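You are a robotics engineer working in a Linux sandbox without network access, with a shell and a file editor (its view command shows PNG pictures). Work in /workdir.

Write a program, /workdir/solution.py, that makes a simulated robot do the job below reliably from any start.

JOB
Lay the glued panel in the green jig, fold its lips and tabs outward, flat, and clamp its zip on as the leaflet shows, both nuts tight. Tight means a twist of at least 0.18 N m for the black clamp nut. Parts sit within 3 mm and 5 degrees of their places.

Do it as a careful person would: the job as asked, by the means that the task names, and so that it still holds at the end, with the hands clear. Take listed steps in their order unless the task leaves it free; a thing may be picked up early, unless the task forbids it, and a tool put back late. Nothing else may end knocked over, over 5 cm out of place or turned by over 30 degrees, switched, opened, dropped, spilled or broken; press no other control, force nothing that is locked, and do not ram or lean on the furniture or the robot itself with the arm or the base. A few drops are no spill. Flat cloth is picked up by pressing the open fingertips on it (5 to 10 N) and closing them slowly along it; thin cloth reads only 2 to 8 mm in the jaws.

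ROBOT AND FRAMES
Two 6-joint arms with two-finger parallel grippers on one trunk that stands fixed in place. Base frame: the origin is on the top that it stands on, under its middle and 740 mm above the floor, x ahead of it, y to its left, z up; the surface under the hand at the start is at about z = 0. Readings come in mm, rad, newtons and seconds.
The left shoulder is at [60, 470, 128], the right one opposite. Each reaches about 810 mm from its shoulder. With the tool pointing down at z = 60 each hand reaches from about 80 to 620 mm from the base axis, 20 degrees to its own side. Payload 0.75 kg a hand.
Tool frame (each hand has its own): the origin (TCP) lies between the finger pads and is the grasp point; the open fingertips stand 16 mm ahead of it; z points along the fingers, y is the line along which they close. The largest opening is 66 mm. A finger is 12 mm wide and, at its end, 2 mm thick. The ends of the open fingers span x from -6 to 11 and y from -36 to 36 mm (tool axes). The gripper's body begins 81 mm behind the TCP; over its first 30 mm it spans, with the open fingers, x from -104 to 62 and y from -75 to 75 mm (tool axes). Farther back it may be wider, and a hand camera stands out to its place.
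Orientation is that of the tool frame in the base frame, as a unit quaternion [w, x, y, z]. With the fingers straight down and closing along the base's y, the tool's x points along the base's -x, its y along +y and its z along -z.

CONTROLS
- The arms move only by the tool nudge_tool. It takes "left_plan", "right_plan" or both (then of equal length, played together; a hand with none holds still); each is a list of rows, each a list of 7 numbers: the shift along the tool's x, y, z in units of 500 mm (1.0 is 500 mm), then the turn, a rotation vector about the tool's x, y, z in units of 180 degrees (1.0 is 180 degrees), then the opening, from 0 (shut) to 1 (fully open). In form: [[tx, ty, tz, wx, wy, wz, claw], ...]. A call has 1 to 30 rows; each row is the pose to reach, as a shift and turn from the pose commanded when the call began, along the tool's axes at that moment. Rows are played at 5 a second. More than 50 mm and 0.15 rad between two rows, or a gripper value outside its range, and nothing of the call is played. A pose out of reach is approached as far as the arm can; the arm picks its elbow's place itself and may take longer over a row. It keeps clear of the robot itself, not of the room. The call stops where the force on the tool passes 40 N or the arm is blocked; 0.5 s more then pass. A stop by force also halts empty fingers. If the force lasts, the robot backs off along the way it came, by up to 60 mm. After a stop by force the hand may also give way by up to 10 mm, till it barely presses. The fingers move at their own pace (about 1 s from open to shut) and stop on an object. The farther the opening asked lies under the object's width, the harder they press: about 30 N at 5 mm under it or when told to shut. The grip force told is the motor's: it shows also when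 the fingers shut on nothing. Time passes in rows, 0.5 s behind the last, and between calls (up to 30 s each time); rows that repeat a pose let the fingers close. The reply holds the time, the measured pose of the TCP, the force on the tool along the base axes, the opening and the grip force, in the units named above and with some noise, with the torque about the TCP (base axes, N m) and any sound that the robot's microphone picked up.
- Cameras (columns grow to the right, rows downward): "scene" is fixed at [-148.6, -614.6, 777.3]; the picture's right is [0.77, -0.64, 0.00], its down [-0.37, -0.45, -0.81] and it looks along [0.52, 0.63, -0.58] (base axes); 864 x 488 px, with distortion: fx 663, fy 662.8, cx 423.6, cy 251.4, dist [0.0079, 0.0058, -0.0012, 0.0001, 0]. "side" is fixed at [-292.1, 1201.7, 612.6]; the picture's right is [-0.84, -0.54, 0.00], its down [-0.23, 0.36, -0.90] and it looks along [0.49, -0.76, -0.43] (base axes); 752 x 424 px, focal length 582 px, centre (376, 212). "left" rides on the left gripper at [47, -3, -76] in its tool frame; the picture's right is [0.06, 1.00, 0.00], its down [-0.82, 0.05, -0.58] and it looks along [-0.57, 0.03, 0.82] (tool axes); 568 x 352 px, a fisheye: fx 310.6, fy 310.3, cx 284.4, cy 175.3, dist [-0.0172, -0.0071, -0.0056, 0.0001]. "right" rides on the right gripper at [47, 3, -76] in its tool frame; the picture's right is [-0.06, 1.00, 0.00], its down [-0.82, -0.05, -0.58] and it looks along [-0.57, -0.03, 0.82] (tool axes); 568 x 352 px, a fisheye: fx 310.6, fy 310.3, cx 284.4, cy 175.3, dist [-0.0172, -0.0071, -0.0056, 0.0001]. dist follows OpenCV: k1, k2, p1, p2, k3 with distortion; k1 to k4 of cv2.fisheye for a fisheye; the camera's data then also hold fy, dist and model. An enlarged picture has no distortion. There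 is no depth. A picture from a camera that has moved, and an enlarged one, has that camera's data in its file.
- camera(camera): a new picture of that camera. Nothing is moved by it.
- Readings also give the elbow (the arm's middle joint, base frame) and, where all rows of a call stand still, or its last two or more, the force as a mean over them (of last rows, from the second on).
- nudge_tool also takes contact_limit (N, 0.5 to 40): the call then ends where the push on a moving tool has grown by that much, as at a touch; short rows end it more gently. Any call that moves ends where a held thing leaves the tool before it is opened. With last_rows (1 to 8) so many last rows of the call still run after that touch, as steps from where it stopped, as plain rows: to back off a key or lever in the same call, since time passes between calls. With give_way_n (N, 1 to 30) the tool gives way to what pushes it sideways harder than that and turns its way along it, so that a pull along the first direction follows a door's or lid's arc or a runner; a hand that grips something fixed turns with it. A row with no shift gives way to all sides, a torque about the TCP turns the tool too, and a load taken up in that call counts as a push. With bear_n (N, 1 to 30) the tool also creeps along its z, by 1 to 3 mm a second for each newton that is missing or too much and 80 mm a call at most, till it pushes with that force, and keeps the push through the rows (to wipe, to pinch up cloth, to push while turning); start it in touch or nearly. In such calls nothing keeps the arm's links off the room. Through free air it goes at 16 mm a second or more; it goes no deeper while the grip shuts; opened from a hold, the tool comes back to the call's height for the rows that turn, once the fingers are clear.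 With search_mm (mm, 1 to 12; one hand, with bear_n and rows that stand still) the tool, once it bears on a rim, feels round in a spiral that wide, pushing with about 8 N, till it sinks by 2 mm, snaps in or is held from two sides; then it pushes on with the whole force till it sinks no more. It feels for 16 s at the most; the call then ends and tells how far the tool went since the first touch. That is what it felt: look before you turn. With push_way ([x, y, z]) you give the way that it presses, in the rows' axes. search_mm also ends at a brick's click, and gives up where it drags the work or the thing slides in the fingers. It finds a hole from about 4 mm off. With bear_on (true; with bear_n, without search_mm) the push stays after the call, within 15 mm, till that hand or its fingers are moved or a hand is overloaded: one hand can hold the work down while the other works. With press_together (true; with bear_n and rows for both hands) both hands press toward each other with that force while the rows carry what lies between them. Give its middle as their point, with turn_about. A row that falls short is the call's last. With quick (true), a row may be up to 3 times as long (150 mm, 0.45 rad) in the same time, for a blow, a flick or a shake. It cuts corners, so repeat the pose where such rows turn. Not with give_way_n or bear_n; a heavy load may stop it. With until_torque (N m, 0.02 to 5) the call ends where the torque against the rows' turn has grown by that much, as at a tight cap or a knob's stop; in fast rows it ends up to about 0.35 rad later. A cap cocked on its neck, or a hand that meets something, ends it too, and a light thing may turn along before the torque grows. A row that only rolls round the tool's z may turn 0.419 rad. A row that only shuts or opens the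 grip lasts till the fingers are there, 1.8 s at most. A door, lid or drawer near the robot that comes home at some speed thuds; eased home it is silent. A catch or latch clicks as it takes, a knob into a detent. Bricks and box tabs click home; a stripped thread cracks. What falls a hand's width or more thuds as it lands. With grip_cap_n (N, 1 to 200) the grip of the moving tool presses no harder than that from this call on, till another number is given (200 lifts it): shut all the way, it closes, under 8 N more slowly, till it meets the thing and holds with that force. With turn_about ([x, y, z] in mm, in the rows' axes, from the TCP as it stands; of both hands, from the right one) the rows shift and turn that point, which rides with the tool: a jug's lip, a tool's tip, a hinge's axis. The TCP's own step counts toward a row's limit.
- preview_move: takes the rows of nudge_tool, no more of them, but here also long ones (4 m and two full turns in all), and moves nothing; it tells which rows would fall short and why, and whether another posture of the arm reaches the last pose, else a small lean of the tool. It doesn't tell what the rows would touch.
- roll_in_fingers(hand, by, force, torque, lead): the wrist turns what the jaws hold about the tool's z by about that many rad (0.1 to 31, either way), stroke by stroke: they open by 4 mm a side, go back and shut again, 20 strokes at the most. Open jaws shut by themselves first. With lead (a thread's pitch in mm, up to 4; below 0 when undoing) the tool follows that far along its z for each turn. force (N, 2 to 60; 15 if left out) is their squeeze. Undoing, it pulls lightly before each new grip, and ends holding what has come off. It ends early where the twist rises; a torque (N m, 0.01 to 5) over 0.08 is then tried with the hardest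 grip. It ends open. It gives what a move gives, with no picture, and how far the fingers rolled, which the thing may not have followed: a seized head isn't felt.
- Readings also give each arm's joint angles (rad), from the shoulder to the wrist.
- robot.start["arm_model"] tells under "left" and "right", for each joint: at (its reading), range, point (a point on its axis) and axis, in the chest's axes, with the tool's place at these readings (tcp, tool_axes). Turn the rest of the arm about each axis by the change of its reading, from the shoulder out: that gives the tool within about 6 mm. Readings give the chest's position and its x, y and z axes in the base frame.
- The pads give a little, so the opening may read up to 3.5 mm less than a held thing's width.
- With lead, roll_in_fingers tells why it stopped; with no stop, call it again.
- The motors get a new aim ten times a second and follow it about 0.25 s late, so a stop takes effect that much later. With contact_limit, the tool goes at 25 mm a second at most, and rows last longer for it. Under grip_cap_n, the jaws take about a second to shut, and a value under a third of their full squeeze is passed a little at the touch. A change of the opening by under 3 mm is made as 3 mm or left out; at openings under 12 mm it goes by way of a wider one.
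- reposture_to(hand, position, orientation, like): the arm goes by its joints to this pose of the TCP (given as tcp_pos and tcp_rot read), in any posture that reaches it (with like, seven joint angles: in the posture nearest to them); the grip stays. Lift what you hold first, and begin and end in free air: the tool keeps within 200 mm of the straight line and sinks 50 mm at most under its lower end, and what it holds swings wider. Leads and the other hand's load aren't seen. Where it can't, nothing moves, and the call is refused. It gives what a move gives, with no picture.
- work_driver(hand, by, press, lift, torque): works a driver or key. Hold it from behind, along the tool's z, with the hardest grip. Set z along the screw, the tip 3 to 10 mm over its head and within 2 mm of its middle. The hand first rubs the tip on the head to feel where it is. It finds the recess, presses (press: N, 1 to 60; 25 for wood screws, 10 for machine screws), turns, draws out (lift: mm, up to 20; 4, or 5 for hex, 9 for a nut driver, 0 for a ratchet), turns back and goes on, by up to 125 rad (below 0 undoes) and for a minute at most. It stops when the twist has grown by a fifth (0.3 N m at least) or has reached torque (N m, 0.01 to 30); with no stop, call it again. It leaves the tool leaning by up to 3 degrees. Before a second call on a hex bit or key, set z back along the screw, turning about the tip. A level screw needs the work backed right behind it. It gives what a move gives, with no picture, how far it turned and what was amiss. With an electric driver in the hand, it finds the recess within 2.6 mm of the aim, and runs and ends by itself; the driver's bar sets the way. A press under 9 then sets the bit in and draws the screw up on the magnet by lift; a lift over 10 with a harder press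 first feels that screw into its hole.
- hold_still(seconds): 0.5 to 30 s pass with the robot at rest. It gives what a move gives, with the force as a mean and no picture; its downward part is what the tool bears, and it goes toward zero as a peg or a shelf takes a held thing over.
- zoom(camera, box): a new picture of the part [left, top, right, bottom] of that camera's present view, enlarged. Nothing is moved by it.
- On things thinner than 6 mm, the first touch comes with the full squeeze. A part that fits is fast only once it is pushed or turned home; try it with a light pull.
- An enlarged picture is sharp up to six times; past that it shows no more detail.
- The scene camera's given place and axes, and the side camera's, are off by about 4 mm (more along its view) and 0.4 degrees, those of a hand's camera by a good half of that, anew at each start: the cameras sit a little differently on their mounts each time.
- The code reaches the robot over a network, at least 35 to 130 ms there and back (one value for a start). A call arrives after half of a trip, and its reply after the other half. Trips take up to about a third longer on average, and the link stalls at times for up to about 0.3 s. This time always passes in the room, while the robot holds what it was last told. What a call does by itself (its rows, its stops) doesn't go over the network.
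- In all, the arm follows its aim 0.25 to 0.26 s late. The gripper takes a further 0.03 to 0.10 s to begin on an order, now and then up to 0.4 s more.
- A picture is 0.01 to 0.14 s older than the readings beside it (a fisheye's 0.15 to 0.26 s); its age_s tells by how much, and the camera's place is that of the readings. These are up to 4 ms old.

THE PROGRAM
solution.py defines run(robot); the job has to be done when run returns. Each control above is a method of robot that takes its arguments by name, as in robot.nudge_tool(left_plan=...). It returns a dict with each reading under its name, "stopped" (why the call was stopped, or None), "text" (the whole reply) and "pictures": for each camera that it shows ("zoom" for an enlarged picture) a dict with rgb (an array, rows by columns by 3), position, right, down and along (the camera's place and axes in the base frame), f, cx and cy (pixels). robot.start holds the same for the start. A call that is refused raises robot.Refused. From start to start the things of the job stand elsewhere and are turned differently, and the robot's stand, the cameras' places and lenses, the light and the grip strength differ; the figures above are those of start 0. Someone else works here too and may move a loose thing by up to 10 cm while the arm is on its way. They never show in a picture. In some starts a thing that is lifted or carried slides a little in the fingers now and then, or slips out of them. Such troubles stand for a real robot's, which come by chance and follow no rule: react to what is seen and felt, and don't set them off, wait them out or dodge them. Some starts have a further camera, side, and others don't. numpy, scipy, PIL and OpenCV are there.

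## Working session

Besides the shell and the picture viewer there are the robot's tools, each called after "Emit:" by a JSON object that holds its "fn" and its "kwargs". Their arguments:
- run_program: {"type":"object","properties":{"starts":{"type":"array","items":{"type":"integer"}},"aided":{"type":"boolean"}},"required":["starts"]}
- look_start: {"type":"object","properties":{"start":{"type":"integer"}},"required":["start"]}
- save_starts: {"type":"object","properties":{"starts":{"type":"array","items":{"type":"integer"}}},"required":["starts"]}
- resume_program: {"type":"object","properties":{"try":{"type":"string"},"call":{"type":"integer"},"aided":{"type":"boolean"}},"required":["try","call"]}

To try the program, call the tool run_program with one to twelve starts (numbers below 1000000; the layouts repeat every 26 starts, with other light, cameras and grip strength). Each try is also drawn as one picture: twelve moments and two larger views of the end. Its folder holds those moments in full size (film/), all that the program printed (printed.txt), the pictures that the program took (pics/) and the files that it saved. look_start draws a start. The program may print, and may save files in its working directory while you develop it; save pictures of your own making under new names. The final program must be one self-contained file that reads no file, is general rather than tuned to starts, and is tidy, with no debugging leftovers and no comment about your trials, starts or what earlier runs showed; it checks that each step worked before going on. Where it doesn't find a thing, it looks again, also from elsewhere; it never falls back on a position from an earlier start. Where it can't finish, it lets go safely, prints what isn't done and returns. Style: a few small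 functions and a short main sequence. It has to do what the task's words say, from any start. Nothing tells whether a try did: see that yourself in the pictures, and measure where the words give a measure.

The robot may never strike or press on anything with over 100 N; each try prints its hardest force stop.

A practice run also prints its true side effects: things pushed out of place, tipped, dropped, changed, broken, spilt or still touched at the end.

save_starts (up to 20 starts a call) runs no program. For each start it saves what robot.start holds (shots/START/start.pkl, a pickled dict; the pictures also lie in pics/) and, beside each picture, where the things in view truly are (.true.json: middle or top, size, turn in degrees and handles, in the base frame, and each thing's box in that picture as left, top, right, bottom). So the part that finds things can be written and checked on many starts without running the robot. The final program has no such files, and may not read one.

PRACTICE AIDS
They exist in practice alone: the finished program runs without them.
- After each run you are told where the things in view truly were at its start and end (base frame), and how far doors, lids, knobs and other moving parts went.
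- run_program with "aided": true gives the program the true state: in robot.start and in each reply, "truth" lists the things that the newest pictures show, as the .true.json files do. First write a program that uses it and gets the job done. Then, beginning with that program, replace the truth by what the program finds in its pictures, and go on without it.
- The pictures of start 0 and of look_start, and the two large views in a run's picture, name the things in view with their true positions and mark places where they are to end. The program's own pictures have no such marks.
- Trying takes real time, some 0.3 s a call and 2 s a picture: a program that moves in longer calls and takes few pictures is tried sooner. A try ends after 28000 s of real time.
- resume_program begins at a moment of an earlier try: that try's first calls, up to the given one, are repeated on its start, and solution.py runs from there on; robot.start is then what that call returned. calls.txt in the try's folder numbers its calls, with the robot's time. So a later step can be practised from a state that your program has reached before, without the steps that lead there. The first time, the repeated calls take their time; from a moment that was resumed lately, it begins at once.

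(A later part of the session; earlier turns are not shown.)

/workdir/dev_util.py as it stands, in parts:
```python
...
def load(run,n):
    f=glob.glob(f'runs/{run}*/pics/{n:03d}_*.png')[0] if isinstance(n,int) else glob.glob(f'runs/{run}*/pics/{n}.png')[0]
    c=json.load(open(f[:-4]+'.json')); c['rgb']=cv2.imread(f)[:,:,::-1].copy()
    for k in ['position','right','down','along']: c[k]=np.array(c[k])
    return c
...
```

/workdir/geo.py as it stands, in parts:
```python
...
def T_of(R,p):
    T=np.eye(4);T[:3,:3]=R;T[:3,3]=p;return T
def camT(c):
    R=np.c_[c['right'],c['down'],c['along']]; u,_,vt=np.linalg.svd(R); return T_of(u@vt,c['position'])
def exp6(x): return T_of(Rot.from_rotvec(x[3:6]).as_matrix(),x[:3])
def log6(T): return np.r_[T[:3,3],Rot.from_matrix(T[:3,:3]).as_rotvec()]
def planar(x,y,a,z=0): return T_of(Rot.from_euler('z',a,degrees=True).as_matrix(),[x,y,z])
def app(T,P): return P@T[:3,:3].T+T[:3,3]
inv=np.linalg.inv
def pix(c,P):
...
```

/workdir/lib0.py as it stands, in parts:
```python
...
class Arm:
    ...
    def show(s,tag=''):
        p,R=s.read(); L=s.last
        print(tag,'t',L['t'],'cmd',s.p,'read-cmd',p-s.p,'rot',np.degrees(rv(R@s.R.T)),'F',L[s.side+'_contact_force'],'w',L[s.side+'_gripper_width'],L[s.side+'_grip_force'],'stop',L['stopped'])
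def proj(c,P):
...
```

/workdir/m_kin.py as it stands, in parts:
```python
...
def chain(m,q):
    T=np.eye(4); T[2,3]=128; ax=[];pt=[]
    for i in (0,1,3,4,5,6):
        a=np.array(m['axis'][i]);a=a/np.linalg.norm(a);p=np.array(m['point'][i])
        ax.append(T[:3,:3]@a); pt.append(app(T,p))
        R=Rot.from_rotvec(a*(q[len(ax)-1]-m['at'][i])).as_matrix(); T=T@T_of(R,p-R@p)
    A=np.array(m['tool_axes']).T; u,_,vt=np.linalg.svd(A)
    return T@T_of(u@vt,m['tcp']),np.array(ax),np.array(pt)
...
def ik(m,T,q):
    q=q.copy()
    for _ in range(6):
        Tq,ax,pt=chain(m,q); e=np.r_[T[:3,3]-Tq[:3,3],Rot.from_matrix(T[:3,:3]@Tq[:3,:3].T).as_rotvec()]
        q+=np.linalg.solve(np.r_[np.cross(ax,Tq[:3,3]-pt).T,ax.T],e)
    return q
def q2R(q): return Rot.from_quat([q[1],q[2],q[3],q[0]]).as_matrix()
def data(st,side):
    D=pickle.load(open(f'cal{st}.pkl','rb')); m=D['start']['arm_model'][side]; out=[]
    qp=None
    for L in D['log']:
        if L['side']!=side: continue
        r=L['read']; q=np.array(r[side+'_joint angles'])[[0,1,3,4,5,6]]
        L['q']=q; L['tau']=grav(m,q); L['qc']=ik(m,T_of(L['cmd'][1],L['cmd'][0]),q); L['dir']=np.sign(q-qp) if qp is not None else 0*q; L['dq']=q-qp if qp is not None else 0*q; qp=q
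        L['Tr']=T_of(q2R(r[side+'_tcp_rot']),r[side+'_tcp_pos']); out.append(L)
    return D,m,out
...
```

View /workdir/v/m1.png

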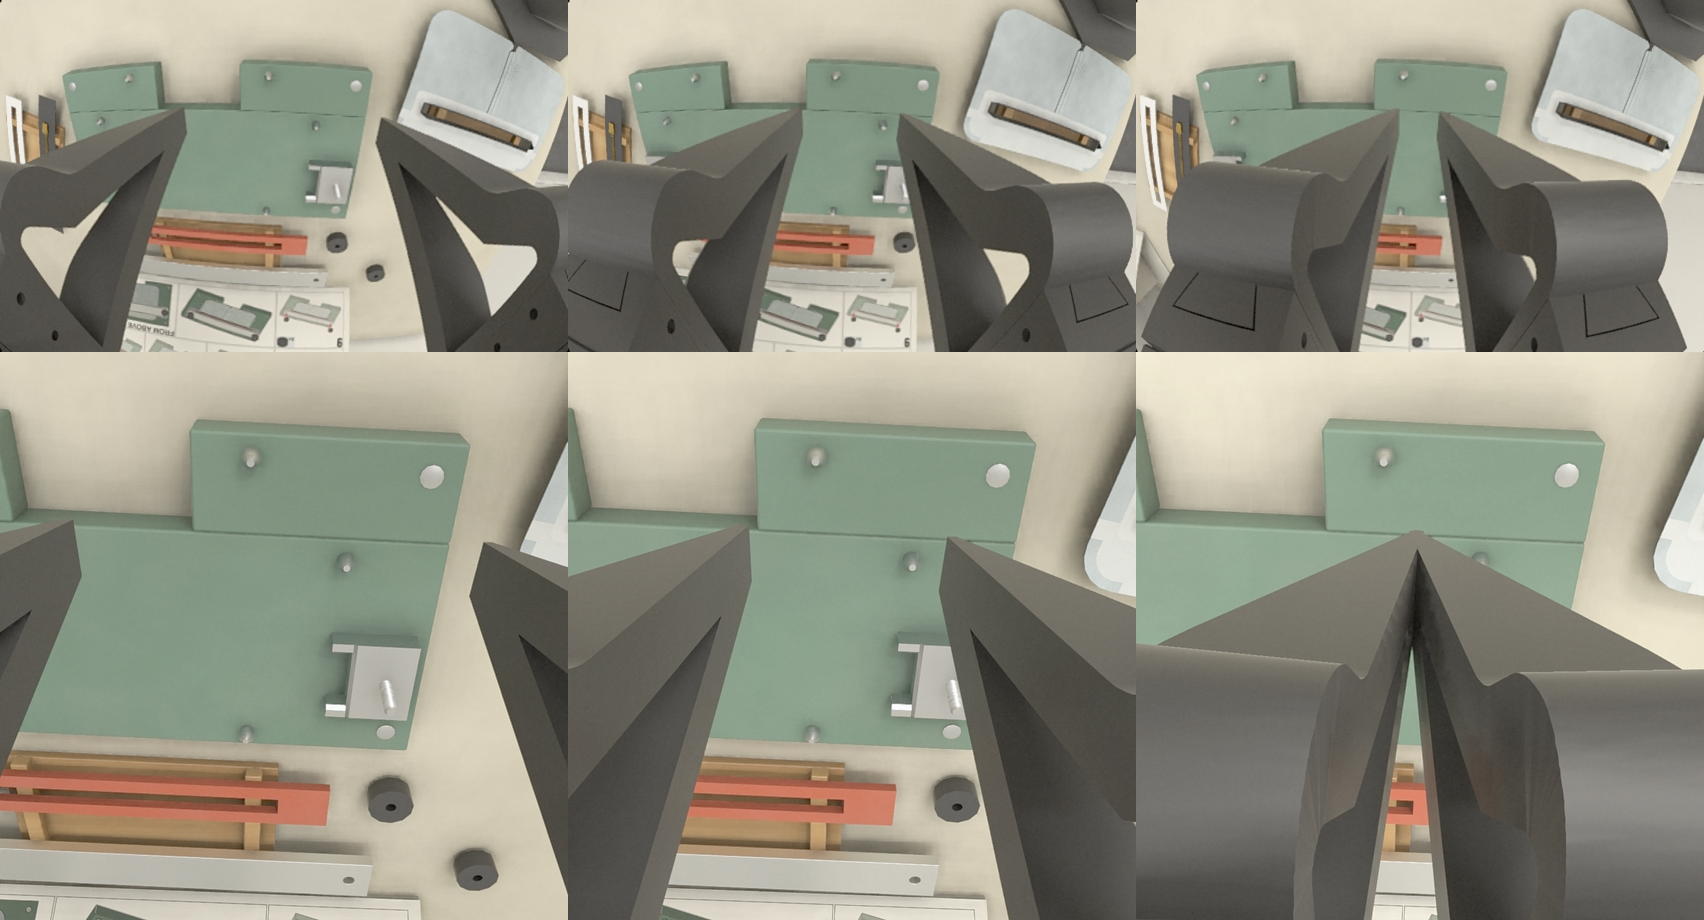

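```bash
cd /workdir; cat > m_fing.py <<'EOF'
from m_kin import *
L=pickle.load(open('runs/008_start4/fing.pkl','rb'))
D,m,out=data(4,'left')
M=np.mean([log6(inv(l['Tr'])@camT(l['pic'])) for l in out],0); print('mount',M*[1,1,1,57.3,57.3,57.3]); print(exp6(M))
D,m,out=data(4,'right'); M2=np.mean([log6(inv(l['Tr'])@camT(l['pic'])) for l in out],0); print('mount r',M2*[1,1,1,57.3,57.3,57.3])
Mt=exp6(M)@exp6([0.66,-0.31,-1.93,-.25/57,.15/57,.12/57])
def unpix(c,u,v):
    a,b=(u-c['cx'])/c['f'],(v-c['cy'])/c.get('fy',c['f'])
    if c.get('model')=='fisheye':
        td=np.hypot(a,b); th=td; k=c['dist']
        for _ in range(8): th=td/(1+k[0]*th**2+k[1]*th**4+k[2]*th**6+k[3]*th**8)
        return np.array([a/td*np.sin(th),b/td*np.sin(th),np.cos(th)])
    d=np.array([a,b,1]); return d/np.linalg.norm(d)
def tr(obs,Mt):
    A=np.zeros((3,3));b=np.zeros(3)
    for c,w,s,u,v in obs:
        d=Mt[:3,:3]@unpix(c,u,v); o=Mt[:3,3]-[0,s*w/2,0]
        if s<0: d=d*[1,-1,1]; o=o*[1,-1,1]
        Q=np.eye(3)-np.outer(d,d); A+=Q;b+=Q@o
    return np.linalg.solve(A,b)
z0,z2=L[0]['zoom'],L[2]['zoom']; p0,p2,p3=L[0]['pic'],L[2]['pic'],L[3]['pic']
for MM in (exp6(M),Mt):
  print('A',tr([(z0,66.1,-1,73,169),(z2,31.9,-1,181,175)],MM),tr([(z0,66.1,1,485,191),(z2,31.9,1,379,185)],MM),tr([(z0,66.1,-1,73,169),(z0,66.1,1,485,191)],MM))
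  print('B',tr([(z0,66.1,-1,81,225),(z2,31.9,-1,183,229)],MM),tr([(z0,66.1,1,470,245),(z2,31.9,1,371,240)],MM),tr([(z0,66.1,-1,81,225),(z0,66.1,1,470,245)],MM))
  print('hole apex',tr([(z0,66.1,-1,31,258),(z2,31.9,-1,153,265)],MM),tr([(z0,66.1,1,519,282),(z2,31.9,1,403,276)],MM))
  print('knuckle outer',tr([(p3,12.9,-1,70,164),(p2,31.9,-1,25,160)],MM),tr([(p3,12.9,1,490,180),(p2,31.9,1,538,184)],MM))
  print('knuckle inner',tr([(p3,12.9,-1,190,177),(p2,31.9,-1,118,172),(p0,66.1,-1,25,167)],MM))
EOF
python3 m_fing.py
```

```text
mount [ 47.32  -3.04 -76.49 -28.04 -26.41  83.65]
[[  0.06  -0.82  -0.57  47.32]
 [  1.     0.05   0.03  -3.04]
 [ -0.    -0.57   0.82 -76.49]
 [  0.     0.     0.     1.  ]]
mount r [ 47.29   2.86 -75.98 -26.89 -28.49  90.25]
A [ 7.65  0.95 16.43] [ 8.4  -1.24 15.11] [-6.99 12.44 51.01]
B [-2.21  0.97 16.55] [-2.12 -0.87 16.32] [-22.25  13.44  53.99]
hole apex [ 1.5   2.72 -1.36] [ 1.24  1.32 -0.54]
knuckle outer [ 28.36  22.75 -48.99] [ 31.15  15.05 -52.43]
knuckle inner [ 27.45   5.85 -49.22]
A [ 8.63  0.05 15.  ] [ 9.45 -0.36 13.37] [10.47 -1.32 10.86]
B [-1.23  0.08 15.08] [-1.08  0.01 14.54] [-0.09 -0.68 12.73]
hole apex [ 2.56  1.9  -2.81] [ 2.36  2.14 -2.31]
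knuckle outer [ 29.6   22.15 -50.3 ] [ 32.49  15.63 -54.08]
knuckle inner [ 28.7    5.21 -50.58]
```

```bash
cd /workdir
cat > m_col.py <<'EOF'
from geo import *
names={'glued purse panel':[(-40,30),(-40,-60),(-10,70),(55,0),(55,40)],'black zip':[(0,100),(0,-100)],'white stiffener frame':[(11,0),(-11,30),(0,92)],'red press pad':[(0,100),(0,-100)],'press bar':[(0,0),(0,60),(0,-60)],'black clamp nut':[(0,0)]}
for cam in('scene','side'):
  acc={}
  for i in range(13):
    s=pickle.load(open(f'shots/{i}/start.pkl','rb')); c=s['pictures'][cam]; t=json.load(open(f'shots/{i}/pics/000_scene.true.json'))['things']; T=camT(c); im=c['rgb'].astype(float)
    def col(P):
        uv=np.round(pix(c,app(inv(T),np.array(P,float)))).astype(int); ok=(uv>=0).all(1)&(uv<im.shape[1::-1]).all(1); return im[uv[ok,1],uv[ok,0]]
    g=np.mgrid[120:560:10,-300:520:10].reshape(2,-1).T; tb=col(np.c_[g,0*g[:,0]]); tb=tb[tb.sum(1)>np.median(tb.sum(1))]; tb=np.median(tb,0)
    s_=f'{i} {tb} '
    for x in t:
        if x['name'] in names:
            P=app(planar(*x['centre'][:2],x['yaw']+90,x['foot_top_z'][1]),np.c_[names[x['name']],np.zeros(len(names[x['name']]))])
            if x['name']=='red press pad':
                v=np.median(col(app(planar(*x['centre'][:2],x['yaw']+90,20),np.array([[-110,0,0],[-130,60,0],[-130,-60,0]]))),0); acc.setdefault('jig',[]).append(v/tb)
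            v=col(P)
            if len(v): acc.setdefault(x['name'],[]).append(np.median(v,0)/tb)
    if cam=='scene': print(s_,[np.median(c['rgb'][10:60,200:400].reshape(-1,3),0) for c in(s['pictures']['left'],)])
  for k,v in acc.items():
    v=np.array(v); F=np.c_[np.log(v.mean(1)),np.log(v[:,0]/v[:,1]),np.log(v[:,2]/v[:,1])]; print(cam,k,*np.percentile(F,[15,50,85],axis=0))
EOF
python3 m_col.py
```

```text
0 [204. 158. 113.]  [array([156., 154., 121.])]
1 [184. 167. 140.]  [array([163., 151., 123.])]
2 [148. 137. 114.]  [array([148., 157., 149.])]
3 [202. 190. 165.]  [array([180., 175., 153.])]
4 [204. 189. 160.]  [array([203., 192., 159.])]
5 [214. 201. 169.]  [array([159., 161., 141.])]
6 [173. 164. 149.]  [array([190., 178., 159.])]
7 [227. 220. 188.]  [array([199., 196., 165.])]
8 [176. 167. 139.]  [array([148., 143., 120.])]
9 [187. 180. 162.]  [array([145., 159., 166.])]
10 [215. 202. 173.]  [array([185., 199., 199.])]
11 [170. 159. 140.]  [array([163., 149., 128.])]
12 [214. 206. 173.]  [array([172., 154., 123.])]
scene glued purse panel [-0.11 -0.11  0.11] [-0.04 -0.1   0.13] [-0.   -0.08  0.14]
scene black zip [-1.26 -0.05  0.04] [-1.18 -0.01  0.11] [-1.13  0.01  0.12]
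scene white stiffener frame [-0.23 -0.04 -0.05] [ 0.19 -0.03  0.05] [0.31 0.06 0.1 ]
scene jig [-0.61 -0.32 -0.09] [-0.57 -0.3  -0.07] [-0.53 -0.28 -0.05]
scene red press pad [-0.7   0.72 -0.21] [-0.64  0.78 -0.18] [-0.6   0.82 -0.15]
scene press bar [-0.24 -0.04  0.06] [-0.18 -0.04  0.07] [-0.1  -0.03  0.09]
scene black clamp nut [-2.1  -0.04   nan] [-1.39 -0.01   nan] [-1.16  0.05   nan]
side glued purse panel [-0.12 -0.1   0.11] [-0.07 -0.1   0.12] [-0.   -0.09  0.14]
side black zip [-1.22 -0.02 -0.09] [-1.05  0.   -0.01] [-0.47  0.07  0.1 ]
side white stiffener frame [-0.15 -0.04  0.01] [ 0.19 -0.01  0.06] [0.3  0.04 0.1 ]
side jig [-0.58 -0.3  -0.08] [-0.58 -0.29 -0.07] [-0.51 -0.28 -0.05]
side red press pad [-0.64  0.57 -0.21] [-0.61  0.77 -0.18] [-0.53  0.81 -0.12]
side press bar [-0.29 -0.04  0.05] [-0.25 -0.03  0.07] [-0.14 -0.02  0.08]
side black clamp nut [-2.03 -0.03 -0.03] [-1.43 -0.01  0.04] [-1.    0.03  0.07]/workdir/m_col.py:20: RuntimeWarning: divide by zero encountered in divide
  v=np.array(v); F=np.c_[np.log(v.mean(1)),np.log(v[:,0]/v[:,1]),np.log(v[:,2]/v[:,1])]; print(cam,k,*np.percentile(F,[15,50,85],axis=0))
/workdir/m_col.py:20: RuntimeWarning: invalid value encountered in divide
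  v=np.array(v); F=np.c_[np.log(v.mean(1)),np.log(v[:,0]/v[:,1]),np.log(v[:,2]/v[:,1])]; print(cam,k,*np.percentile(F,[15,50,85],axis=0))
```

```bash
cd /workdir; cat > m_fr2.py <<'EOF'
from m_kin import *
for st in (4,3,0):
  for side in('left','right'):
    D,m,out=data(st,side)
    # true commanded start: DOWN exactly
    s=D['start']; T0=T_of(q2R(s[side+'_tcp_rot']),s[side+'_tcp_pos']); T1=T0.copy(); T1[:3,:3]=np.diag([-1,1,-1]); 
    E=[];TT=[]
    for L in out:
        qc=ik(m,T1@inv(T0)@T_of(L['cmd'][1],L['cmd'][0]),L['q']); E.append(np.degrees(L['q']-qc))
        T,ax,pt=chain(m,L['q']); F=np.array(L['read'][side+'_contact_force']); M=np.array(L['read'][side+'_wrist_torque'])
        TT.append(np.cross(ax,T[:3,3]-pt)@F/1000+ax@M)
    E=np.array(E)[1:];TT=np.array(TT)[1:];d=np.array([L['dq'] for L in out])[1:]; tau=np.array([L['tau'] for L in out])[1:]
    s=''
    for j in range(6):
        A=np.c_[E[:,j],np.ones(len(E))] if j!=1 else np.c_[E[:,j],np.ones(len(E)),tau[:,j]]
        x=np.linalg.lstsq(A,TT[:,j],rcond=None)[0]; s+=f' j{j+1} {x} {np.std(TT[:,j]-A@x):.2f};'
    print(st,side[0],'K',s)
    if side=='left':
        for j in (1,2):
          for sg in(1,-1):
            ok=d[:,j]*sg>.04; x=np.polyfit(tau[ok,j]-6*(j==1),E[ok,j],1) if j==1 else np.array([0,E[ok,j].mean()]); print('   lag',j+1,sg,x,np.std(E[ok,j]-np.polyval(x,tau[ok,j]-6*(j==1))).round(2),end='')
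        print([ (np.round(E[d[:,j]>.04,j].mean(),2),np.round(E[d[:,j]<-.04,j].mean(),2)) for j in (0,3,4,5)].__repr__().replace('np.float64',''))
EOF
python3 m_fr2.py
```

```text
4 l K  j1 [ 1.07 -0.21] 0.36; j2 [ 0.55 -5.58  0.89] 1.11; j3 [ 5.91 -0.56] 1.58; j4 [0.22 0.05] 0.20; j5 [-3.42  1.23] 1.57; j6 [ 0.05 -0.01] 0.03;
   lag 2 1 [ 0.09 -0.32] 0.15   lag 2 -1 [0.23 1.53] 0.16   lag 3 1 [ 0.   -0.39] 0.24   lag 3 -1 [0.  0.6] 0.18[((0.07), (0.34)), ((-0.39), (-0.05)), ((0.2), (0.71)), ((-0.05), (0.41))]
4 r K  j1 [ 0.53 -0.05] 0.28; j2 [-0.31  5.05 -0.64] 1.02; j3 [4.5  1.41] 2.65; j4 [-0.12 -0.04] 0.12; j5 [-1.3   0.67] 2.07; j6 [ 0. -0.] 0.03;
3 l K  j1 [ 1.22 -0.2 ] 0.39; j2 [ 0.41 -5.44  0.84] 1.15; j3 [ 5.09 -0.39] 1.95; j4 [0.05 0.04] 0.18; j5 [-2.72  0.69] 1.83; j6 [0.02 0.  ] 0.03;
   lag 2 1 [ 0.21 -0.37] 0.22   lag 2 -1 [0.25 1.87] 0.11   lag 3 1 [ 0.   -0.48] 0.21   lag 3 -1 [0.   0.55] 0.35[((0.05), (0.37)), ((-0.6), (-0.18)), ((0.19), (0.69)), ((-0.02), (0.51))]
3 r K  j1 [0.58 0.09] 0.31; j2 [-0.51  6.63 -0.89] 0.99; j3 [7.36 2.15] 1.31; j4 [-0.08 -0.01] 0.12; j5 [-2.31  1.45] 1.75; j6 [-0.01 -0.01] 0.03;
0 l K  j1 [1.19 0.01] 0.30; j2 [ 0.62 -3.07  0.54] 0.77; j3 [5.96 0.28] 1.05; j4 [-0.06  0.02] 0.21; j5 [-1.44  0.11] 1.40; j6 [ 0.02 -0.01] 0.03;
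   lag 2 1 [ 0.17 -0.14] 0.12   lag 2 -1 [0.22 1.67] 0.11   lag 3 1 [ 0.   -0.47] 0.13   lag 3 -1 [0.   0.31] 0.14[((-0.15), (0.22)), ((-0.25), (0.17)), ((0.12), (0.61)), ((-0.16), (0.26))]
0 r K  j1 [ 1.35 -0.48] 0.43; j2 [-0.87  9.32 -1.06] 1.25; j3 [ 8.07 -1.9 ] 1.65; j4 [0.07 0.04] 0.15; j5 [-4.68  2.29] 2.12; j6 [-0.05  0.01] 0.03;
```

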